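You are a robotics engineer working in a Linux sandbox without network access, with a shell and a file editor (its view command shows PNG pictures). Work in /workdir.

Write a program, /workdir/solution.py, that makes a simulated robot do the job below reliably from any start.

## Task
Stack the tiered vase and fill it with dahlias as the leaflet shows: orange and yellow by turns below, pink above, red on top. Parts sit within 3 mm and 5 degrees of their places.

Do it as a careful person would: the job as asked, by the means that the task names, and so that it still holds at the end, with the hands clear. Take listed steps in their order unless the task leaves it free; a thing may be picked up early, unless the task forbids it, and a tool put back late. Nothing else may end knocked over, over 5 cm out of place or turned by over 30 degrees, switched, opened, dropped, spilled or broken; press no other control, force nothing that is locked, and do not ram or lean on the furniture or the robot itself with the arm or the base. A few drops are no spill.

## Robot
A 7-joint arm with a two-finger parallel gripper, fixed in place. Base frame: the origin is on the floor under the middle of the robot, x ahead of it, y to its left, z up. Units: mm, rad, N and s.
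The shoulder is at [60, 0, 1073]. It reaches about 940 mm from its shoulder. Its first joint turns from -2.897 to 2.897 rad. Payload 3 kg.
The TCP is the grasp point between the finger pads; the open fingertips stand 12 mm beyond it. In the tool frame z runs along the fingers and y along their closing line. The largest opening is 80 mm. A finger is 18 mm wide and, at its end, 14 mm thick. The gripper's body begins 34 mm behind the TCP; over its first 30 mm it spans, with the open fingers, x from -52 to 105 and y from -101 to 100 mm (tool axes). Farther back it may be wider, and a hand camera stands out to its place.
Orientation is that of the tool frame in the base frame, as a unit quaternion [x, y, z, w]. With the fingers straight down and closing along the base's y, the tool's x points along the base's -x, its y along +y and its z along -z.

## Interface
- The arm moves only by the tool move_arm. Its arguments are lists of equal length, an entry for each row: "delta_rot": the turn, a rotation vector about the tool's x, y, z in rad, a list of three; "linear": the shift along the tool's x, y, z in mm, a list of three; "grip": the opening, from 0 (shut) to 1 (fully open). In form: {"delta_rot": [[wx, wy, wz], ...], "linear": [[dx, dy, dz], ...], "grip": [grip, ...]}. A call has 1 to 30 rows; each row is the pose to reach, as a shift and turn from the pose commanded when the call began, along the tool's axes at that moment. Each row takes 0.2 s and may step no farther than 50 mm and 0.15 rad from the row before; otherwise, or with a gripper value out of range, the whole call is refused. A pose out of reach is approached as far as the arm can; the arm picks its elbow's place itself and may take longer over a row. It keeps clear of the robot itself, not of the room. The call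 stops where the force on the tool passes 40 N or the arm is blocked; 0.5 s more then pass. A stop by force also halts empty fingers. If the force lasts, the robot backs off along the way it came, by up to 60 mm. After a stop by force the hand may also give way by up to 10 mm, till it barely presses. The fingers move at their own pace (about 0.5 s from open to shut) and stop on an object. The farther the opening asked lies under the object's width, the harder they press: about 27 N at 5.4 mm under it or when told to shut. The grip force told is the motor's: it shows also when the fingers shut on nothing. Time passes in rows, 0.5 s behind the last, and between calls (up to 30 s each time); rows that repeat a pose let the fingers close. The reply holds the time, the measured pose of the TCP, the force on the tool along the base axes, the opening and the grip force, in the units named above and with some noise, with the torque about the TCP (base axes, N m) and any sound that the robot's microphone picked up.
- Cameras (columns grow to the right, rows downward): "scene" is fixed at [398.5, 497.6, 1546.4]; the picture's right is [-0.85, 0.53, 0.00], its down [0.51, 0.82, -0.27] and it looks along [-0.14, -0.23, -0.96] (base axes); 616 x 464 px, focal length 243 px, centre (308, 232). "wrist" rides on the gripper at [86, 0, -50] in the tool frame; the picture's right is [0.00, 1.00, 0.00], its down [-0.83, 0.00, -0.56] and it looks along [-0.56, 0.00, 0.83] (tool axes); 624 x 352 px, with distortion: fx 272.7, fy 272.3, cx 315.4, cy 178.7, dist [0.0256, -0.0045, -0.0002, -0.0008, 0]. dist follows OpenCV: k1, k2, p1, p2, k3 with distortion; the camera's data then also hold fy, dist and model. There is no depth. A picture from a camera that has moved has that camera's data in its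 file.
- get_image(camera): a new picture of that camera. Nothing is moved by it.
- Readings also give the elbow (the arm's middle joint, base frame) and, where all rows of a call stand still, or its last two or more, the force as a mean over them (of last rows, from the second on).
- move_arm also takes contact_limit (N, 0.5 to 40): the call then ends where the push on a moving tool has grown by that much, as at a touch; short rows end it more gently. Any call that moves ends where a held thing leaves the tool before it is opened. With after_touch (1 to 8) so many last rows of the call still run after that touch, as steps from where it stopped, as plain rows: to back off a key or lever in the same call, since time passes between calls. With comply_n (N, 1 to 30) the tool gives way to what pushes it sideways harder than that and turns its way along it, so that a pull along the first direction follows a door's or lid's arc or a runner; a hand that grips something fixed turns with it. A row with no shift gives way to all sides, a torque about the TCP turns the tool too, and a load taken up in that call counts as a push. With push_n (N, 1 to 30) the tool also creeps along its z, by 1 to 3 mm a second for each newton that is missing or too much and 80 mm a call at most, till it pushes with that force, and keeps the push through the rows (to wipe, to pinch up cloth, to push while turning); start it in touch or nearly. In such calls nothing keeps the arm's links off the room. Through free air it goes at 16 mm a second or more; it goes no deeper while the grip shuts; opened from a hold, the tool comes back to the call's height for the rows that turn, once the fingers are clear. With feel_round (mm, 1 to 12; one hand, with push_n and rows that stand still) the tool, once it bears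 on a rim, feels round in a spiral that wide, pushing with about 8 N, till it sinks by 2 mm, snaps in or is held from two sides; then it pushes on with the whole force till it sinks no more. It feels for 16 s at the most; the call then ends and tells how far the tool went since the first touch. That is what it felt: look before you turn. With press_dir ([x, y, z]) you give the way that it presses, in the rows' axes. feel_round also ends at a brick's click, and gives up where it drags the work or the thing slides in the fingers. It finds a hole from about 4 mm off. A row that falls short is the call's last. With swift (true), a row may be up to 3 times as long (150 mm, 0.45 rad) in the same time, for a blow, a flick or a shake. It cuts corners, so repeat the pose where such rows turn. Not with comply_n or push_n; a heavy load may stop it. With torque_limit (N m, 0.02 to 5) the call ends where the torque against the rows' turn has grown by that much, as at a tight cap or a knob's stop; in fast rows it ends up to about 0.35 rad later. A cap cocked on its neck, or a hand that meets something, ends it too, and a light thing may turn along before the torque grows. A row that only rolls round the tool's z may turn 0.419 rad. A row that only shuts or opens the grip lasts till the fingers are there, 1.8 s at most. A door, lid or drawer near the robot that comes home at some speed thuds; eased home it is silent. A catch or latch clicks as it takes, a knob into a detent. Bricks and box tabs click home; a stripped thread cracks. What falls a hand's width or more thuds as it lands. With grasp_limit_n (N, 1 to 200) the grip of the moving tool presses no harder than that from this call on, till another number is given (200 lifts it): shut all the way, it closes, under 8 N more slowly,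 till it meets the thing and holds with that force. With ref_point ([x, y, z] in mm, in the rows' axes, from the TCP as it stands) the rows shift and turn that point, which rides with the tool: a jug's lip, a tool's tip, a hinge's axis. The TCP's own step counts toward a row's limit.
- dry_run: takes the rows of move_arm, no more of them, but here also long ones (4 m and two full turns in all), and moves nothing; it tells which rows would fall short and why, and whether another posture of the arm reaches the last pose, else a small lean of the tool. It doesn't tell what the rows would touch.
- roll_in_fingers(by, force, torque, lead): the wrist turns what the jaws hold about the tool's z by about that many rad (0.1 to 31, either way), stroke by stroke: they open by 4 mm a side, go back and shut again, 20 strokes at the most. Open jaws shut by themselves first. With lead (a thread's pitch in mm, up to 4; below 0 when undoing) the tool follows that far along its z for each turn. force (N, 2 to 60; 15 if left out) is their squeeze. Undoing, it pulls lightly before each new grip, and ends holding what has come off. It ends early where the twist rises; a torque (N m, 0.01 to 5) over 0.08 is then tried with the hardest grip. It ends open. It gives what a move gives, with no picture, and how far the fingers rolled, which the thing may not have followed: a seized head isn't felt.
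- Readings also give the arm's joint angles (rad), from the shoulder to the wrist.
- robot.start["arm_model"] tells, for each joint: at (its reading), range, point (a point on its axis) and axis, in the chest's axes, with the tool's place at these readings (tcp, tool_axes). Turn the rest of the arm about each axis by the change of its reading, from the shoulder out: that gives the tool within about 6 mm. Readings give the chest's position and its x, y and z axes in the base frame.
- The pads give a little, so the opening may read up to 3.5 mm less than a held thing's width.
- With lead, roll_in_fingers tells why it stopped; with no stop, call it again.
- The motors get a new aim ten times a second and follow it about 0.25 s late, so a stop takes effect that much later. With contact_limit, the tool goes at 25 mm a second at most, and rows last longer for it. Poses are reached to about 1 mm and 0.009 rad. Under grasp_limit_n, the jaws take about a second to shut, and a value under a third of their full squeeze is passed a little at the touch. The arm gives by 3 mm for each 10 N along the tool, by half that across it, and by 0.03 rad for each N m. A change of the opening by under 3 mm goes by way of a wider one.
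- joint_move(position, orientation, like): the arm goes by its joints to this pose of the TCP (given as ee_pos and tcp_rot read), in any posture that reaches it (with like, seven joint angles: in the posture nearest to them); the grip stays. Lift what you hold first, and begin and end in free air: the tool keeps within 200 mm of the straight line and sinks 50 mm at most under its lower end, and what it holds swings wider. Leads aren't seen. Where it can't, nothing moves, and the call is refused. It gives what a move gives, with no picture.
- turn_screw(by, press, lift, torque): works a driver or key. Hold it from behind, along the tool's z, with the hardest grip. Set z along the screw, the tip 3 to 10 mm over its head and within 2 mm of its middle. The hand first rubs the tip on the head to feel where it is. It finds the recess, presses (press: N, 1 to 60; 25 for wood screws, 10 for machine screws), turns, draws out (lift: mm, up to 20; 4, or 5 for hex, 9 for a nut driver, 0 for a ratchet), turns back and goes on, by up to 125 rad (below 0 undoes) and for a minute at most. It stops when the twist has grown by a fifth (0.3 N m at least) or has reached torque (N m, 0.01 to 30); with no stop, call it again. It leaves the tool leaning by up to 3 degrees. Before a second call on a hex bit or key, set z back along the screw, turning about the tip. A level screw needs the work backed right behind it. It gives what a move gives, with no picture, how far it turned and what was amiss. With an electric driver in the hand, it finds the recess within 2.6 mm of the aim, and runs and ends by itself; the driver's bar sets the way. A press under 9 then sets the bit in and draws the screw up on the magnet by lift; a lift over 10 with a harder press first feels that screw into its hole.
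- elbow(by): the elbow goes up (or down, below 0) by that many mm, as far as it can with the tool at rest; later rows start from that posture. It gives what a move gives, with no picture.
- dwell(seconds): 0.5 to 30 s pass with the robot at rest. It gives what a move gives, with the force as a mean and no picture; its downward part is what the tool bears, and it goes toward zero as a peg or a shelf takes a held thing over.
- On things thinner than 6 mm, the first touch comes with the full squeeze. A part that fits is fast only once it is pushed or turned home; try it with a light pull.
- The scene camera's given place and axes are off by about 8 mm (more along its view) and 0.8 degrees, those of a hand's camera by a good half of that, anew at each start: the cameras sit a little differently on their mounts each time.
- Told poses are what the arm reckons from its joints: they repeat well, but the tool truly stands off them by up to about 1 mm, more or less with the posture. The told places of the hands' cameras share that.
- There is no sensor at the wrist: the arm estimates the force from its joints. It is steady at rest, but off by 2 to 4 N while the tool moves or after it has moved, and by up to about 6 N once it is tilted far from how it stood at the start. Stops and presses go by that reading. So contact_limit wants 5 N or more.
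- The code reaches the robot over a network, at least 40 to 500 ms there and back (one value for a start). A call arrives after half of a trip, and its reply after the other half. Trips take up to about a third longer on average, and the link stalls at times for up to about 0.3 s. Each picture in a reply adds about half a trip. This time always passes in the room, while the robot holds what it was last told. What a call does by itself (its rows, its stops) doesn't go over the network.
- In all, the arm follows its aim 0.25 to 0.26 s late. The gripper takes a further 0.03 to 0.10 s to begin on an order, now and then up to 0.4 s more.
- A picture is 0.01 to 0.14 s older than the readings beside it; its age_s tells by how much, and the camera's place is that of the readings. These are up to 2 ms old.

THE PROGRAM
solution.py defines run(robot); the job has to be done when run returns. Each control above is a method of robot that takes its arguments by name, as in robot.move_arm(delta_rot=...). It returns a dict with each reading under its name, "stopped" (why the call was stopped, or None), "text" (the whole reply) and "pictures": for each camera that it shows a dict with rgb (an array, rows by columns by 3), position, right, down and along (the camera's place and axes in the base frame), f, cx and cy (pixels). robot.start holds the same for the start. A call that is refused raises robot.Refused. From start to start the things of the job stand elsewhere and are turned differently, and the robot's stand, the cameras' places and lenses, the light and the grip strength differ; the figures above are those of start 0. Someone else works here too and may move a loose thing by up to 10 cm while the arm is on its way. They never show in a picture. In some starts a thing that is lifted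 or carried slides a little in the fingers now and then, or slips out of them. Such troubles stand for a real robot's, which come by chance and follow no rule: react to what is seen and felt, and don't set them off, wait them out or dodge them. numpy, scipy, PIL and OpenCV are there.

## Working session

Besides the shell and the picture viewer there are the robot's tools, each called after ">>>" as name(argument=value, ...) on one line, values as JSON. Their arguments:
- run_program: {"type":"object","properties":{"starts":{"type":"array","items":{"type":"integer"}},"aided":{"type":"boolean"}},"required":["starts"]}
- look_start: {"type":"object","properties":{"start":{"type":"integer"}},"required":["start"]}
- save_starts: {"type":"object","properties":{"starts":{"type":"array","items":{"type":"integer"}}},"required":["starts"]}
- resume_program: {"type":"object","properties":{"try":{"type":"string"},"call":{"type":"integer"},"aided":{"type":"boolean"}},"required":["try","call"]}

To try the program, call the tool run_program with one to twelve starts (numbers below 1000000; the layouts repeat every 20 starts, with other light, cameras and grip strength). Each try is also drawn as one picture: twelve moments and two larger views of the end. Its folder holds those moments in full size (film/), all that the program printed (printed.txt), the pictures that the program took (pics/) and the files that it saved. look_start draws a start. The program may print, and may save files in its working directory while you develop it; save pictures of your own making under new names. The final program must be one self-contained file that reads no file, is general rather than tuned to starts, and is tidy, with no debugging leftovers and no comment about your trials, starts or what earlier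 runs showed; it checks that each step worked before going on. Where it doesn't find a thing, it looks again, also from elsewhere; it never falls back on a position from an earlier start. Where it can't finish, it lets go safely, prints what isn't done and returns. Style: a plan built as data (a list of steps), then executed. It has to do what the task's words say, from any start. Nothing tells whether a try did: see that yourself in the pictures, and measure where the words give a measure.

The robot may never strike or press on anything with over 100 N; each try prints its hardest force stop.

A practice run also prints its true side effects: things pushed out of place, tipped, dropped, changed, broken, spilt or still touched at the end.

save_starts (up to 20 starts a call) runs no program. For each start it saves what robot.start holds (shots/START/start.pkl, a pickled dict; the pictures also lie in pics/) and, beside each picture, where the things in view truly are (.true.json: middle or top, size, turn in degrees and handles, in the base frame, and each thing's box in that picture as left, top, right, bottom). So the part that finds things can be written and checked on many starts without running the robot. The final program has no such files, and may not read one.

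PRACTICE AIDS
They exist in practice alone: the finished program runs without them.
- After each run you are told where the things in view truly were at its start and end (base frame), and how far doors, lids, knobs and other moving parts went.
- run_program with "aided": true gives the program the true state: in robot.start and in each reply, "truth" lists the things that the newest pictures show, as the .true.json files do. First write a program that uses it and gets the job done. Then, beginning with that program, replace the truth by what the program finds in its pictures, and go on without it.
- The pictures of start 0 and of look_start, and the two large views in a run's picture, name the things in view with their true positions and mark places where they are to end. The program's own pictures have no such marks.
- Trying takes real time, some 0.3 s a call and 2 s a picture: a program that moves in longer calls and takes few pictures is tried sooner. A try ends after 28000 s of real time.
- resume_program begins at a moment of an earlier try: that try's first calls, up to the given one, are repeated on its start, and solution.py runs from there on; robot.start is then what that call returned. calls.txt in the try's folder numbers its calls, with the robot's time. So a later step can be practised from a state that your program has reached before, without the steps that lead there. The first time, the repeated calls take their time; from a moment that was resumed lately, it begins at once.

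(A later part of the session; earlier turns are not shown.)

```bash
cd /workdir && cat src/a_geo.py src/b_see.py
```

```text
"""Stack the tiered vase and fill it with dahlias.

Every part is found by fitting its outline to pictures of the wrist camera, measured again in
the fingers, and steered into its hole by one picture that shows both the part and the hole.
Units are mm and rad.
"""
import copy
from collections import Counter, namedtuple
from itertools import product

import cv2
import numpy as np
from scipy.ndimage import map_coordinates
from scipy.spatial.transform import Rotation, Slerp

# ----------------------------------------------------------------------------- geometry

X, Y, Z = np.eye(3)
deg = np.radians
norm = np.linalg.norm


def unit(v):
    return v / norm(v, axis=-1, keepdims=True)


def turn(rotvec):
    return Rotation.from_rotvec(rotvec).as_matrix()


def rotvec_of(R):
    return Rotation.from_matrix(R).as_rotvec()


def heading(angle):
    """Level unit vector(s) of an azimuth."""
    return np.stack([np.cos(angle), np.sin(angle), np.zeros_like(angle)], -1)


def azimuth(v):
    return float(np.arctan2(v[1], v[0]))


def wrap(angle, period=2 * np.pi):
    return (angle + period / 2) % period - period / 2


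def angle_between(a, b):
    return float(np.arctan2(norm(np.cross(a, b)), a @ b))


def swing(a, b):
    """The shortest turn that takes direction a to direction b."""
    normal = np.cross(a, b)
    return turn(normal / max(norm(normal), 1e-12) * angle_between(a, b))


def circle(radius, count, z=0.0):
    return radius * heading(np.arange(count) * 2 * np.pi / count) + z * Z


class Pose:
    """A place p and axes R. Called on points, it takes them from its own frame to the outer one."""

    def __init__(self, p=(0, 0, 0), R=np.eye(3)):
        self.p, self.R = np.array(p, float), np.array(R, float)

    def __call__(self, points):
        return np.asarray(points, float) @ self.R.T + self.p

    def __matmul__(self, other):
        return Pose(self(other.p), self.R @ other.R)

    def inv(self):
        return Pose(-self.p @ self.R, self.R.T)

    def shifted(self, by):
        return Pose(self.p + by, self.R)

    @property
    def axis(self):
        return self.R[:, 2]


def upright(p, yaw=0.0):
    return Pose(p, turn(yaw * Z))


def fingers_down(facing, pitch=0.0):
    """Tool axes with the camera looking toward the azimuth `facing`; pitch tips the fingers that way."""
    return turn(facing * Z) @ turn(-pitch * Y) @ np.diag([-1.0, 1.0, -1.0])


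# ----------------------------------------------------------------------------- pictures

CAMERA_ON_TOOL = Pose((86.2, 0.0, -50.65), turn(-0.5972 * Y) @ turn(np.pi / 2 * Z))
MOUNT_SPREAD = 5, 5, 7, 0.008, 0.008, 0.008         # how far the camera may sit off that place

# Colours as (log red/green, log green/blue) under white light.
PETALS = {'orange': (0.76, 0.53), 'yellow': (0.36, 1.03), 'pink': (0.60, -0.23), 'red': (0.92, 0.01)}
WOODS = ((0.30, 0.33), (0.18, 0.35), (0.0, 0.0), (0.25, 0.10))
NO_BALLS = np.zeros((0, 4))                         # bulky things are kept as rows of x, y, z, radius


class View:
    """A picture with its camera, corrected by the known mount error and colour cast."""

    def __init__(self, picture, mount=Pose(), cast=(0.0, 0.0)):
        axes = np.array([picture['right'], picture['down'], picture['along']], float).T
        self.told = Pose(picture['position'], Rotation.from_matrix(axes).as_matrix())
        self.tool = self.told @ CAMERA_ON_TOOL.inv()
        self.camera = self.told @ mount
        self.focal = np.array([picture['f'], picture.get('fy', picture['f'])], float)
        self.centre = np.array([picture['cx'], picture['cy']], float)
        self.dist = np.array(picture.get('dist', np.zeros(5)), float)
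        balance = np.exp([-cast[0], 0.0, cast[1]])
        self.rgb = cv2.GaussianBlur((picture['rgb'] * balance).astype(np.float32), (0, 0), 0.6)
        levels = np.log(cv2.GaussianBlur(self.rgb, (0, 0), 0.6) + 8)
        self.chroma = levels[..., :2] - levels[..., 1:]
        self.channels = {}
        self.foreground = NO_BALLS                  # the fingers and what they hold

    def channel(self, name):
        """A map that is high on what it names: a ramp for outlines, or a 0..1 share for areas."""
        if name not in self.channels:
            red, green, blue = np.moveaxis(self.rgb, -1, 0)
            u, v = np.moveaxis(self.chroma, -1, 0)
            if name in PETALS:
                image = self.petal_share(name)
            else:
                image = {
                    'blue edge': lambda: (blue - red) / 60,
                    'white edge': lambda: blue / 60,
                    'blue line': lambda: 5 * np.gradient(np.maximum(-u - v, -0.15), axis=0),
                    'blue': lambda: np.clip((0.05 - u - v) / 0.35, 0, 1) * (u < 0.1),
                    'white': lambda: np.clip(1.5 - np.hypot(u - 0.03, v - 0.04) / 0.2, 0, 1),
                    'green': lambda: np.clip((green - 0.62 * red - 0.38 * blue) / (0.3 * green + 3) - 0.1, 0, 1),
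                    'grain': lambda: np.log((red + 8) / cv2.GaussianBlur(red + 8, (0, 0), 2)),
                }[name]()
            self.channels[name] = image.astype(np.float32)
        return self.channels[name]

    def from_tool(self):
        """The same view with the tool frame in place of the base frame."""
        view = copy.copy(self)
        view.tool, view.told, view.camera = Pose(), CAMERA_ON_TOOL, self.tool.inv() @ self.camera
        view.foreground = NO_BALLS
        return view

    def petal_share(self, colour):
        """Where the colour is nearer to these petals' than to any other; deeper shades count as theirs."""
        def distance(shade, deepest=1.0):
            depth = np.clip(self.chroma @ shade / max(np.dot(shade, shade), 1e-6), 1.0, deepest)
            return norm(self.chroma - depth[..., None] * shade, axis=-1)

        own = distance(PETALS[colour], 2.0)
        others = [distance(shade, 2.0) for name, shade in PETALS.items() if name != colour]
        nearest = np.min(others + [distance(shade) for shade in WOODS], axis=0)
        share = np.clip(0.5 + (nearest - own) / 0.4, 0, 1) * np.clip((0.65 - own) / 0.2, 0, 1)
        return cv2.morphologyEx(share.astype(np.float32), cv2.MORPH_CLOSE, np.ones((3, 3), np.uint8))

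    def shade(self, points):
        """The median colour at points."""
        pixels = self.project(points)
        columns, rows = np.rint(pixels[self.inside(pixels)]).astype(int).T
        return np.median(self.chroma[rows, columns], axis=0) if len(rows) else np.zeros(2)

    def scale(self, point):
        """Pixels per mm at a point."""
        return self.focal[0] / norm(point - self.camera.p)

    def project(self, points):
        q = (points - self.camera.p) @ self.camera.R
        depth = np.maximum(q[..., 2], 1.0)
        x, y = np.clip(q[..., 0] / depth, -2, 2), np.clip(q[..., 1] / depth, -2, 2)
        k1, k2, p1, p2, _ = self.dist
        r2 = x * x + y * y
        gain = 1 + k1 * r2 + k2 * r2 * r2
        return np.stack([x * gain + 2 * p1 * x * y + p2 * (r2 + 2 * x * x),
                         y * gain + 2 * p2 * x * y + p1 * (r2 + 2 * y * y)], -1) * self.focal + self.centre

    def inside(self, pixels, margin=3):
        rows, columns = self.rgb.shape[:2]
        return ((pixels >= margin) & (pixels <= (columns - 1 - margin, rows - 1 - margin))).all(-1)

    def shows(self, points, balls):
        """Which points are in the picture and hidden neither by the balls nor by the hand."""
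        return self.inside(self.project(points)) & ~hidden(points, self.camera.p, np.vstack([self.foreground, balls]))

    def at(self, name, pixels, mode='constant'):
        return map_coordinates(self.channel(name), [pixels[..., 1], pixels[..., 0]], order=1, mode=mode)

    def sample(self, name, points):
        return self.at(name, self.project(points))


# ----------------------------------------------------------------------------- outlines

# Points on an outline, the way along it, the way out of it, the channel that falls there, and
# how far (in pixels) a point's finding is trusted.
Edge = namedtuple('Edge', 'points along outward channel noise')
Fit = namedtuple('Fit', 'pose quality')


def ring_edge(seat, radius, eye, channel, count=24, depth=0.0, taper=0.0, noise=0.6):
    """Outline of a ring with its top face at the pose `seat`; with depth, of a short cone."""
    outward = circle(1.0, count) @ seat.R.T
    top = seat.p + radius * outward
    side_shows = ((depth * outward - taper * seat.axis) * (eye - top)).sum(-1) > 0
    points = top - side_shows[:, None] * (depth * seat.axis + taper * outward)
    return Edge(points, np.cross(seat.axis, outward), outward, channel, noise)


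def rod_edge(start, end, radius, eye, channel, count=6, noise=0.8):
    along = unit(end - start)
    outward = np.repeat([[1.0], [-1.0]], count, 0) * unit(np.cross(along, eye - start))
    points = np.tile(np.linspace(start, end, count), (2, 1)) + radius * outward
    return Edge(points, np.tile(along, (2 * count, 1)), outward, channel, noise)


def ball_edge(centre, radius, eye, channel, count, noise):
    distance = norm(eye - centre)
    toward = (eye - centre) / distance
    seat = Pose(centre + toward * radius ** 2 / distance, swing(Z, toward))
    return ring_edge(seat, radius * np.sqrt(max(1 - (radius / distance) ** 2, 0.01)), eye, channel,
                     count, noise=noise)


def part_of(edge, keep):
    return edge._replace(points=edge.points[keep], along=edge.along[keep], outward=edge.outward[keep])


def hidden(points, eye, balls):
    """Which points lie behind one of the balls."""
    rays, centres = points - eye, balls[:, :3] - eye
    length = norm(rays, axis=-1, keepdims=True)
    along = rays @ centres.T / length
    miss = (centres ** 2).sum(-1) - along ** 2
    return ((miss < balls[:, 3] ** 2) & (along < length - 0.5 * balls[:, 3])).any(-1)


def trace(view, edges, pose, reach, balls):
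    """Looks across the outline for the picture's edges.

    Returns, for the points that should show: their places, their normals in the picture, how far
    along these the edge was found, whether it was found, and the noise.
    """
    steps = np.arange(-reach - 1, reach + 1.01, 0.5)
    parts = []
    for edge in edges:
        points = pose(edge.points)
        pixels = view.project(points)
        tangent = view.project(points + 0.1 * edge.along @ pose.R.T) - pixels
        normal = unit(tangent[:, ::-1] * (1, -1) + 1e-9)
        outward = view.project(points + 0.1 * edge.outward @ pose.R.T) - pixels
        normal *= np.where((outward * normal).sum(-1, keepdims=True) < 0, -1, 1)
        profile = view.at(edge.channel, pixels[:, None] + normal[:, None] * steps[:, None], 'nearest')
        fall = profile[:, :-2] - profile[:, 2:]
        peak = np.clip((fall * (1 - 0.3 * (steps[1:-1] / reach) ** 2)).argmax(-1), 1, len(steps) - 4)
        before, best, after = (fall[np.arange(len(peak)), peak + k] for k in (-1, 0, 1))
        fine = 0.5 * (before - after) / np.minimum(before - 2 * best + after, -1e-6)
        found = (best > 0.07) & (np.abs(fine) < 1.5)
        offset = steps[1:-1][peak] + 0.5 * np.clip(fine, -1, 1)
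        shows = view.shows(points, balls)
        parts.append([a[shows] for a in (points, normal, offset, found, np.full(len(peak), edge.noise))])
    return [np.concatenate(column) for column in zip(*parts)]


def fit(views, outline, guess, spread, reaches, balls=NO_BALLS, start=None, mount_spread=None):
    """Moves a pose until outline(eye) lies on the edges in the views.

    spread: how far the pose may be off the guess, as three shifts and three turns.
    reaches: how many pixels far edges are looked for, round by round. balls: what may hide them.
    With mount_spread the camera's place on the tool is fitted too, and set in the views.
    The quality is the share of the outline that lies on an edge.
    """
    prior = 1 / np.r_[spread, mount_spread if mount_spread is not None else np.full(6, 1e-6)] ** 2
    pose, quality = start or guess, 0.0
    mount = views[0].told.inv() @ views[0].camera
    for reach in reaches:
        rows, offsets, noises, expected = [], [], [], 0
        for view in views:
            edges = outline(pose.inv()(view.camera.p))
            points, normal, offset, found, noise = trace(view, edges, pose, reach, balls)
            q = view.camera.inv()(points)
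            slope = normal * view.focal / q[:, 2:]
            slope = np.c_[slope, -(slope * q[:, :2]).sum(-1) / q[:, 2]]
            pull = slope @ view.camera.R.T
            rows.append(np.c_[pull, np.cross(points - pose.p, pull), -slope, -np.cross(q, slope)][found])
            offsets.append(offset[found])
            noises.append(noise[found])
            expected += len(found)
        J, offset, noise = map(np.concatenate, (rows, offsets, noises))
        state = np.r_[pose.p - guess.p, rotvec_of(pose.R @ guess.R.T), mount.p, rotvec_of(mount.R)]
        if mount_spread is None:
            state[6:] = 0
        step = np.zeros(12)
        for scale in (reach, reach / 2, reach / 4, reach / 5):
            miss = (offset - J @ step) / np.maximum(scale, 0.7 * noise)
            weight = 1 / noise ** 2 / (1 + miss ** 2) ** 1.5
            step = np.linalg.solve(J.T @ (J * weight[:, None]) + np.diag(prior),
                                   J.T @ (weight * offset) - prior * state)
        pose = Pose(pose.p + step[:3], turn(step[3:6]) @ pose.R)
        quality = (np.abs(offset - J @ step) < 0.7 + 0.5 * noise).sum() / max(expected, 20)
        if mount_spread is not None:
            mount = mount @ Pose(step[6:9], turn(step[9:]))
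            for view in views:
                view.camera = view.told @ mount
    return Fit(pose, float(quality))


def search(view, probes, centre, span, yaws=(0.0,), cell=3.0, count=3):
    """The best upright poses, at the height of `centre` and within `span` of it, for a pattern.

    probes: (points on the thing, channel, weight). Returns (score, pose) pairs, best first.
    """
    half = int(span / cell)
    margin = int(max(np.abs(points[:, :2]).max() for points, _, _ in probes) * 1.42 / cell) + 2
    ticks = np.arange(-half - margin, half + margin + 1) * cell
    plane = centre + ticks[:, None, None] * X + ticks[None, :, None] * Y
    scores = np.zeros((len(yaws), 2 * half + 1, 2 * half + 1), np.float32)
    for points, channel, weight in probes:
        layer = view.sample(channel, plane + points[0, 2] * Z) * (weight / len(points))
        for score, yaw in zip(scores, yaws):
            for i, j in np.rint((points @ turn(yaw * Z).T)[:, :2] / cell).astype(int) + margin:
                score += layer[i:i + 2 * half + 1, j:j + 2 * half + 1]
    best, which = scores.max(0), scores.argmax(0)
    peaks = []
    for _ in range(count):
        i, j = np.unravel_index(best.argmax(), best.shape)
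        place = centre + cell * ((i - half) * X + (j - half) * Y)
        peaks.append((float(best[i, j]), upright(place, yaws[which[i, j]])))
        cv2.circle(best, (int(j), int(i)), int(28 / cell), -9.0, -1)
    return peaks
```

```bash
cd /workdir && cat src/c_parts.py src/d_arm.py
```

```text
# ----------------------------------------------------------------------------- the parts
#
# A kind of part has: an outline as seen from an eye; balls that stand for its bulk; the grips in
# which the camera sees its tip; and the rolls that leave it looking the same.

Grip = namedtuple('Grip', 'tool width')     # the tool's pose in the part's frame, and the gap it leaves

TABLE = 760.0
RACK_FLOOR, HEAD_IN_RACK, HEAD_IN_HOLDER = TABLE + 9.0, TABLE + 109.0, TABLE + 37.5
LOW_THINGS = TABLE + 45.0                                   # the racks' bars and what lies flat end below this
HEAD_RADIUS, STEM_RADIUS, STEM_LENGTH = 20.5, 2.6, 98.0     # the length: head's middle to tip
SAG = np.array([6.0, 0.0, -1.5])                            # how a head settles once let go in a slanting spout
ANY_ROLL = deg(np.arange(0, 360, 10))


def standing(shift, rise=0.4, yaw=0.2):
    """The spread of a pose that is known to stand level."""
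    return shift, shift, rise, 0.002, 0.002, yaw


def spout_mouths(count, first, radius, height, lean):
    return [Pose(radius * heading(a) + height * Z, turn(a * Z) @ turn(lean * Y))
            for a in first + np.arange(count) * 2 * np.pi / count]


def spout_edges(mouths, eye):
    rims = [ring_edge(m, 9.25, eye, 'blue edge', depth=5.0, taper=1.9) for m in mouths]
    return rims + [rod_edge(m(-11 * Z), m(-26 * Z), 7.9, eye, 'white edge', 4, 1.2) for m in mouths]


def painted_rings(radius, heights, arc, eye):
    """The thin blue lines round a held tier, over the arc that faces the eye."""
    outward = heading(azimuth(eye) + np.linspace(-arc / 2, arc / 2, 20))
    return [Edge(radius * outward + height * Z, np.cross(Z, outward), np.tile(Z, (20, 1)), 'blue line', 0.6)
            for height in heights]


def rim_probes(mouths):
    return np.vstack([m.p + circle(6.5, 4) for m in mouths])


class Vase:
    """The bottom tier; its origin is on the table, and its x runs through a spout and squares the hole."""
    name = 'vase'
    stacked = Pose()
    mouths = spout_mouths(6, 0.0, 81.2, 63.4, deg(17.2))
    face, socket, bore = 52.3, 12.0, 44.4       # the top's height; the depths of its hole and of the spouts
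    yaws = deg(np.arange(0, 60, 4))
    probes = [(circle(73, 24, 9), 'blue', 1.0), (circle(40, 16, face), 'white', 0.7),
              (rim_probes(mouths), 'blue', 0.5), (circle(104, 24, 2), 'blue', -1.0),
              (circle(104, 24, 2), 'white', -0.7), (circle(45, 16, face), 'blue', -0.7)]
    balls = np.vstack([np.c_[circle(33, 8, 26), np.full(8, 27.0)]] + [[*m(-6 * Z), 9.5] for m in mouths]
                      + [[*m(-24 * Z), 8.5] for m in mouths] + [np.c_[circle(74, 24, 2), np.full(24, 11.0)]])

    @classmethod
    def outline(cls, eye):
        foot = ring_edge(Pose(8 * Z), 85.2, eye, 'blue edge', 72, noise=0.8)
        behind_body = hidden(foot.points, eye, cls.balls[:14])
        return spout_edges(cls.mouths, eye) + [part_of(foot, ~behind_body)]

    @classmethod
    def square_hole(cls, eye):
        sides = [turn(k * np.pi / 2 * Z) for k in range(4)]
        line = np.linspace((13.15, -9, cls.face), (13.15, 9, cls.face), 10)
        return [Edge(line @ R.T, np.tile(R[:, 1], (10, 1)), np.tile(-R[:, 0], (10, 1)), 'white edge', 0.6)
                for R in sides]


class SpoutedTier:
    """The middle tier; its origin is at the bottom of its square peg."""
    name = 'spouted tier'
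    stacked = Pose((Vase.face - Vase.socket) * Z)
    mouths = spout_mouths(4, deg(45), 41.76, 62.3, deg(14))
    face, socket, bore = 84.0, 10.0, 37.8
    tip, squeeze = 0 * Z, 25.0
    grips, rolls = [Grip(Pose(74 * Z, fingers_down(0.0)), 36.0)], ANY_ROLL[::9]
    yaws = deg(np.arange(0, 90, 6))
    probes = [(circle(14.5, 12, face), 'blue', 1.0), (rim_probes(mouths), 'blue', 1.0),
              (circle(22, 12, 50), 'white', 0.4), (circle(62, 16, 30), 'white', -0.7),
              (circle(62, 16, 62), 'blue', -1.0), (circle(38, 4, 62), 'blue', -0.5)]
    balls = np.array([[0, 0, 24, 23], [0, 0, 45, 24], [0, 0, 68, 19]] + [[*m(-6 * Z), 9.5] for m in mouths])

    @classmethod
    def outline(cls, eye):
        top = Pose(cls.face * Z)
        hole = ring_edge(top, 10.77, eye, 'blue edge', 36)
        hole = part_of(hole._replace(outward=-hole.outward), hole.outward @ eye > 0)
        edges = [part_of(e, ~hidden(e.points, eye, cls.balls[:3])) for e in spout_edges(cls.mouths, eye)]
        return edges + [ring_edge(top, 18.0, eye, 'blue edge', 48, depth=10.0), hole]

    @classmethod
    def held_outline(cls, eye):
        collar = ring_edge(Pose(cls.face * Z), 18.0, eye, 'blue edge', 72, depth=10.35)
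        rims = [ring_edge(m, 9.25, eye, 'blue edge') for m in cls.mouths if m.p @ (eye * (1, 1, 0)) > 0]
        return ([part_of(rim, rim.outward @ eye < 15) for rim in rims] + painted_rings(27.0, (22.4, 45.5), 0.8, eye)
                + [part_of(collar, collar.outward @ unit(eye * (1, 1, 0)) > 0.7)])


class TopTier:
    """The little bottle on top; its origin is at the bottom of its round peg."""
    name = 'top tier'
    stacked = SpoutedTier.stacked.shifted((SpoutedTier.face - SpoutedTier.socket) * Z)
    face, bore = 58.0, 41.0
    mouths = [Pose(face * Z)]
    tip, squeeze = 0 * Z, 20.0
    grips, rolls = [Grip(Pose(28 * Z, fingers_down(0.0)), 42.0)], ANY_ROLL
    yaws = (0.0,)
    probes = [(circle(8, 8, face), 'blue', 1.0), (circle(17, 12, 33), 'white', 0.9),
              (circle(31, 16, 26), 'white', -0.8), (circle(24, 16, 50), 'blue', -1.0)]
    balls = np.array([[0, 0, 26, 21.5], [0, 0, 50, 12], [0, 0, 9, 10]])

    @classmethod
    def outline(cls, eye):
        collar = ring_edge(Pose(cls.face * Z), 11.0, eye, 'blue edge', 32)
        belly = ring_edge(Pose(33.5 * Z), 21.2, eye, 'white edge', 48, depth=15.5)
        return [collar, part_of(belly, ~hidden(belly.points, eye, cls.balls[1:2]))]

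    @classmethod
    def held_outline(cls, eye):
        return painted_rings(21.2, (19.35, 32.6), 1.7, eye)


class Dahlia:
    """A flower of one colour; its origin is in the middle of its head, and its stem runs down z."""
    tip, squeeze = -STEM_LENGTH * Z, 12.0
    grips = [Grip(Pose(R=fingers_down(0.0, pitch)), 40.0) for pitch in deg([0, 8, -8, 16, -16, 24, -24, 32, 40])]
    rolls = ANY_ROLL
    balls = np.array([[0, 0, 0, HEAD_RADIUS]] + [[0, 0, -s, 4] for s in range(24, 99, 7)], float)

    def __init__(self, colour):
        self.colour, self.name = colour, colour + ' dahlia'

    def outline(self, eye):
        return [ball_edge(0 * Z, HEAD_RADIUS - 0.2, eye, self.colour, 40, 1 + 500 / norm(eye))]

    def held_head(self, eye):
        edge = ball_edge(0 * Z, HEAD_RADIUS, eye, self.colour, 60, 3.0)
        return [part_of(edge, edge.outward[:, 2] < -0.3)]

    def held_outline(self, eye):
        end = ball_edge(self.tip + STEM_RADIUS * Z, STEM_RADIUS, eye, 'green', 20, 0.7)
        stem = rod_edge(-36 * Z, self.tip + 4 * Z, STEM_RADIUS, eye, 'green', 14)
        return self.held_head(eye) + [stem, part_of(end, end.outward[:, 2] < -0.25)]


DAHLIAS = {colour: Dahlia(colour) for colour in PETALS}


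# ----------------------------------------------------------------------------- finding them

def find_leaflet(view, vase, behind):
    """The leaflet's foot: a pose on that line, opposite the vase, with x to the right and y to the back."""
    backs = heading(behind + deg(np.arange(-60, 60.1, 1.0)))
    rights = np.cross(backs, Z)
    distances = np.arange(90, 300, 2.0)
    points = (vase + distances[:, None, None, None] * backs[:, None]
              + np.linspace(-150, 150, 31)[:, None] * rights[:, None])
    white = view.sample('white', points).mean(-1)
    rise = white[8:-2] + white[10:] - white[4:-6] - white[:-10]
    i, j = np.unravel_index(rise.argmax(), rise.shape)
    return upright(vase + distances[i + 6] * backs[j], azimuth(rights[j]))


def find_tier(view, tier, near, balls):
    """The best fit of a tier that stands upright on the table or in a rack."""
    centre = np.r_[near[:2], RACK_FLOOR - 2]
    fits = [fit([view], tier.outline, pose, standing(20, 3), (6, 4, 3, 2, 2), balls)
            for score, pose in search(view, tier.probes, centre, 330, tier.yaws) if score > 0.5]
    return max(fits, key=lambda found: found.quality, default=Fit(None, 0.0))


def head_scores(view, colour, spots):
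    """How well a head of that colour at each of the spots would match the picture."""
    toward = unit(view.camera.p - spots)
    across = unit(np.cross(toward, view.camera.R[:, 0]))
    facing_axes = np.stack([across, np.cross(toward, across), toward], 1)

    def share(radius, count):
        return view.sample(colour, spots[:, None] + circle(radius, count) @ facing_axes).mean(-1)

    return 0.3 * share(9, 6) + 0.7 * share(17, 14) - 0.8 * share(25, 14)


def find_heads(view, others, dahlia, known, balls):
    """The heads of one colour, besides the known ones, that show in `view` and in one of the others."""
    rows, columns = np.nonzero(view.channel(dahlia.colour)[::3, ::3] > 0.6)
    rays = np.c_[(3 * np.c_[columns, rows] - view.centre) / view.focal, np.ones(len(rows))] @ view.camera.R.T
    drops = np.arange(TABLE + 19, min(TABLE + 245, view.camera.p[2] - 60), 6) - view.camera.p[2]
    spots = (view.camera.p + (rays / np.minimum(rays[:, 2:], -0.1))[:, None] * drops[:, None]).reshape(-1, 3)
    spots = spots[head_scores(view, dahlia.colour, spots) > 0.45]
    views = [view] + others
    scores = np.array([head_scores(v, dahlia.colour, spots) for v in views])

    def rule_out(head):
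        for v, row in zip(views, scores):
            row[norm(np.cross(unit(spots - v.camera.p), head - v.camera.p), axis=-1) < 15] = 0

    for head in known:
        rule_out(head)
    heads = []
    while len(spots) and (both := np.minimum(scores[0], scores[1:].max(0))).max() > 0.45:
        best = both.argmax()
        pair = [view, others[scores[1:, best].argmax()]]
        reaches = np.ceil(np.array([6, 4, 3, 2.5]) * view.scale(spots[best]))
        around = balls[norm(balls[:, :3] - spots[best], axis=-1) > 15]
        head = fit(pair, dahlia.outline, Pose(spots[best]), standing(15, 15, 1e-3), reaches, around)
        middle = head.pose(np.vstack([circle(radius, 16) for radius in (4, 8, 12)]))
        shade = np.mean([v.shade(middle) for v in pair], axis=0)
        log('    head', dahlia.colour, both.max(), head.quality, head.pose.p, shade)  #DEV
        scores[0, norm(spots - spots[best], axis=-1) < 25] = 0
        if head.quality > 0.55 and min(PETALS, key=lambda name: norm(shade - PETALS[name])) == dahlia.colour:
            heads.append(head.pose.p)
            rule_out(head.pose.p)
    return heads


def find_stem(views, head, balls):
    """The pose of a fallen dahlia whose head is known: its stem lies the way that is green in all views."""
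    sines = np.linspace(max(-1.0, (TABLE - head[2]) / STEM_LENGTH), 1.0, 4000)
    ways = np.sqrt(1 - sines ** 2)[:, None] * heading(2.39996 * np.arange(4000)) + sines[:, None] * Z
    points = head + ways[:, None] * np.linspace(26, STEM_LENGTH - 3, 12)[:, None]
    balls = np.vstack([balls, [*head, HEAD_RADIUS]])
    score = 0.0
    for view in views:
        shows = view.shows(points.reshape(-1, 3), balls).reshape(len(ways), -1)
        score = score + ((view.sample('green', points) - 0.3) * shows).mean(-1)
    log('    stem', score.max(), ways[score.argmax()])  #DEV
    return Pose(head, swing(-Z, ways[score.argmax()]))


def held_tier(view, tier, guess):
    """Measures a tier in the tool frame; it may have slid along the fingers or swung between them."""
    pivot = guess.inv().p

    def outline(eye):
        return [edge._replace(points=edge.points - pivot) for edge in tier.held_outline(eye + pivot)]

    def attempt(slide, angle, leeway):
        spread = 0.5, 0.3, 100 * leeway, 0.004, leeway, 0.02
        start = Pose(slide * Z, turn(deg(angle) * Y) @ guess.R)
        return fit([view.from_tool()], outline, Pose(R=guess.R), spread, (4, 3, 2, 2), start=start)

    unmoved = attempt(0, 0, 0.004)
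    moved = max((attempt(slide, angle, 0.03) for slide in range(-6, 16, 3) for angle in (0, -3, 3)),
                key=lambda found: found.quality)
    best = moved if moved.quality > unmoved.quality + 0.1 else unmoved
    return Fit(best.pose @ Pose(-pivot), best.quality)


def same_hold(before, now):
    """Whether the petals of a held dahlia lie alike in two views."""
    column, row = np.rint(now.project(now.tool(12 * X + 4 * Z))).astype(int)
    for left in (column - 36, column):
        patch = before.channel('grain')[row - 28:row + 28, left:left + 36]
        match = cv2.matchTemplate(now.channel('grain')[row - 29:row + 29, left - 1:left + 37], patch,
                                  cv2.TM_CCOEFF_NORMED)
        lines = np.array([match[1], match[:, 1]])
        shift = 0.5 * (lines[:, 0] - lines[:, 2]) / np.minimum(lines @ (1, -2, 1), -1e-6)
        if match[1, 1] < 0.45 or np.abs(shift).max() > 0.45:
            return False
    return True


def held_dahlia(views, dahlia, guess):
    """Measures a dahlia in the tool frame, from views in which it has not moved in the fingers."""
    views = [view.from_tool() for view in views]
    head = fit(views, dahlia.held_head, guess, (1.0, 0.5, 6, 1e-3, 1e-3, 1e-3), (24, 12, 6)).pose.p
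    grid = np.meshgrid(deg(np.arange(-24, 24.1, 0.6)), deg(np.arange(-45, 45.1, 1.0)), 0.0)
    leans = turn(np.stack(grid, -1).reshape(-1, 3))
    downs = -leans @ guess.axis
    side = unit(np.cross(downs, views[0].camera.p - head))[:, None]

    def green(first, last, aside=0.0):
        pixels = views[0].project(head + downs[:, None] * np.linspace(first, last, 6)[:, None] + aside * side)
        return np.mean([view.at('green', pixels).mean(-1) for view in views], axis=0)

    end = STEM_LENGTH
    score = (green(34, 80, 1.5) + green(34, 80, -1.5) - 0.4 * (green(45, end, 5.5) + green(45, end, -5.5))
             + green(end - 9, end - 2) - green(end + 3, end + 10) + 2 * (downs @ -guess.axis - 1))
    start = Pose(head, leans[score.argmax()] @ guess.R)
    return fit(views, dahlia.held_outline, guess, (0.7, 0.5, 6, 0.3, 0.5, 1e-3), (4, 3, 2, 2), start=start)


# ----------------------------------------------------------------------------- the arm

SHOULDER = np.array([60.0, 0.0, 1073.0])
UPPER_ARM, FOREARM, FULL_OPENING = 327.0, 393.0, 80.0
ROW_TIME, ROW_TURN = 0.2, 0.135


class Trouble(Exception):
    """A step did not go as it should."""


def hand_boxes(opening):
    """The hand as boxes (low corner, high corner) in the tool frame: body, camera, wrist, fingers."""
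    half = opening / 2
    boxes = [((-30, -101, -105), (30, 101, -34)), ((-52, -22, -90), (-28, 22, -34)),
             ((62, -24, -100), (108, 24, -34)), ((28, -24, -100), (65, 24, -50)),
             ((-55, -55, -330), (55, 55, -100)),
             ((-10, half, -8), (10, half + 15, 12)), ((-10, -half - 15, -8), (10, -half, 12)),
             ((-11, half, -34), (11, half + 28, -8)), ((-11, -half - 28, -34), (11, -half, -8))]
    return np.array(boxes, float)


def hand_corners(tool, opening):
    picks = np.array(list(np.ndindex(2, 2, 2)))
    return tool(hand_boxes(opening)[:, picks, [0, 1, 2]].reshape(-1, 3))


def hand_clearance(tool, opening, balls):
    """The least distance between the hand and the balls."""
    boxes = hand_boxes(opening)
    centres = tool.inv()(balls[:, :3])[:, None]
    outside = np.maximum(boxes[:, 0] - centres, centres - boxes[:, 1])
    distance = norm(np.maximum(outside, 0), axis=-1) + np.minimum(outside.max(-1), 0)
    return (distance - balls[:, 3:]).min(initial=np.inf)


def ball_clearance(these, those):
    distance = norm(these[:, None, :3] - those[:, :3], axis=-1)
    return (distance - these[:, 3:] - those[:, 3]).min(initial=np.inf)


def wrist_roll(tool):
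    """How far the last joint is from the middle of its range, near enough."""
    level = swing(tool.axis, -Z) @ tool.R
    return wrap(azimuth(-level[:, 0]) - azimuth(tool.p - SHOULDER) - deg(45))


def overreach(tool):
    """By how many mm the wrist would be farther from the shoulder than the arm easily reaches."""
    flange = tool(-205 * Z) - SHOULDER
    along = flange @ tool.axis
    return max(0.0, np.hypot(along, norm(flange - along * tool.axis) - 88) - 690)


def wrist_bend(tool):
    """How far the fingers point below the forearm's line, near enough; past zero the wrist flips over."""
    flange = tool(-205 * Z) - SHOULDER
    outward = heading(azimuth(flange))
    slope = np.arctan2(tool.axis[2], tool.axis @ outward)
    wrist = flange - 88 * (np.cos(slope) * Z - np.sin(slope) * outward)
    span = np.clip(norm(wrist), 100, UPPER_ARM + FOREARM - 1)
    droop = np.arccos((span ** 2 + FOREARM ** 2 - UPPER_ARM ** 2) / (2 * FOREARM * span)) + 0.2
    return np.arcsin(unit(wrist)[2]) - droop - slope


def strain(tool):
    """Zero for a pose well within the arm's reach and the wrist's ranges."""
    return (overreach(tool) + 100 * max(0.0, abs(wrist_roll(tool)) - deg(135))
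            + 70 * max(0.0, 0.2 - wrist_bend(tool)))


def within_reach(tool, pivot):
    """The tool with its fingers tipped outward about `pivot`, as far as reach demands."""
    sideways = unit(np.cross(pivot - SHOULDER, Z))
    for lean in deg(np.arange(0, 55, 3)):
        R = turn(lean * sideways)
        leaned = Pose(pivot + R @ (tool.p - pivot), R @ tool.R)
        if not overreach(leaned):
            break
    return leaned


def viewpoint(target, facing, pitch, distance):
    """The tool pose from which the camera sees the target clear of the fingers."""
    R = fingers_down(facing, pitch)
    sight = CAMERA_ON_TOOL(distance * unit(np.array([0.0, -0.13, 1.0])))
    return within_reach(Pose(target - R @ sight, R), target)


def line(start, goal):
    """Closely spaced poses from start to goal that bend round the robot and turn the way the wrist can."""
    a, b = start.p - SHOULDER, goal.p - SHOULDER
    sweep = wrap(azimuth(b) - azimuth(a))
    shift = turn(-sweep * Z) @ b - a
    spin = wrist_roll(goal) - wrist_roll(start) + sweep
    rest = rotvec_of(goal.R @ (turn(spin * Z) @ start.R).T)
    count = int(max(norm(b - a) / 15, (abs(spin) + norm(rest)) / 0.15)) + 2
    return [Pose(SHOULDER + turn(t * sweep * Z) @ (a + t * shift), turn(t * rest) @ turn(t * spin * Z) @ start.R)
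            for t in np.linspace(0, 1, count)]


def rows_along(path, speed):
    """One pose a row along a path, starting and ending softly."""
    places, turns = np.array([pose.p for pose in path]), Rotation.from_matrix([pose.R for pose in path])
    lengths = np.maximum(norm(np.diff(places, axis=0), axis=-1) / (speed * ROW_TIME),
                         (turns[1:] * turns[:-1].inv()).magnitude() / ROW_TURN)
    marks = np.r_[0, np.cumsum(lengths + 1e-6)]
    if marks[-1] < 0.002:
        return []
    pace = np.r_[0.5, np.ones(int(np.ceil(marks[-1])) - 1), 0.5]
    stops = np.minimum(np.cumsum(pace) / pace.sum(), 1.0) * marks[-1]
    return [Pose([np.interp(stop, marks, column) for column in places.T], R)
            for stop, R in zip(stops, Slerp(marks, turns)(stops).as_matrix())]


class Arm:
    """The robot's controls in terms of tool poses in the base frame."""

    def __init__(self, robot):
        self.robot = robot
        self.opening = FULL_OPENING
        self.mount, self.cast = Pose(), np.zeros(2)
        self.note(robot.start)

    def note(self, reply):
        self.reply = reply
        self.tool = Pose(reply['ee_pos'], Rotation.from_quat(reply['tcp_rot']).as_matrix())
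        self.gap = reply['finger_gap']

    def send(self, rows, **options):
        """Runs the rows; returns False if the robot stopped them or fell short."""
        for first in range(0, len(rows), 30):
            batch = rows[first:first + 30]
            steps = [self.tool.inv() @ row for row in batch]
            self.note(self.robot.move_arm(
                delta_rot=[rotvec_of(step.R).tolist() for step in steps],
                linear=[step.p.tolist() for step in steps],
                grip=[self.opening / FULL_OPENING] * len(steps), **options))
            if 'left the tool' in (self.reply['stopped'] or ''):
                raise Trouble('the part has slipped out of the fingers')
            left = self.tool.inv() @ batch[-1]
            if self.reply['stopped'] or norm(left.p) > 8 or norm(rotvec_of(left.R)) > 0.08:
                log('STOP', self.reply['stopped'], self.tool.p, left.p, rotvec_of(left.R), self.reply['wrist_force'], self.gap, self.reply['joint angles'])  #DEV
                return False
        return True

    def follow(self, paths, speed):
        """Moves through free air."""
        if not self.send([row for path in paths for row in rows_along(path, speed)]):
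            raise Trouble(f"the arm stopped on its way: {self.reply['stopped'] or 'out of reach'}")

    def go(self, goal, speed):
        self.follow([line(self.tool, goal)], speed)

    def feel(self, goal, speed, limit=6.0):
        """Moves slowly and stops at a touch; returns whether it got there untouched."""
        return self.send(rows_along(line(self.tool, goal), speed), contact_limit=limit)

    def open(self, opening):
        self.opening = opening
        self.send([self.tool] * 2)

    def shut(self, force):
        self.opening = 0.0
        self.send([self.tool] * 5, grasp_limit_n=force)

    def raise_elbow(self):
        """Brings the elbow back over the line from shoulder to hand if it has wandered aside."""
        across = unit(np.cross(Z, self.tool.p - SHOULDER))
        if abs((self.reply['elbow'] - SHOULDER) @ across) > 130:
            log('elbow', self.reply['elbow'], self.reply['joint angles'])  #DEV
            self.note(self.robot.elbow(by=150))
            log('   ->', self.reply['elbow'], self.reply['joint angles'])  #DEV

    def picture(self, camera):
        return self.robot.get_image(camera=camera)['pictures'][camera]

    def look(self):
        view = View(self.picture('wrist'), self.mount, self.cast)
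        self.tool = view.tool
        return view
```

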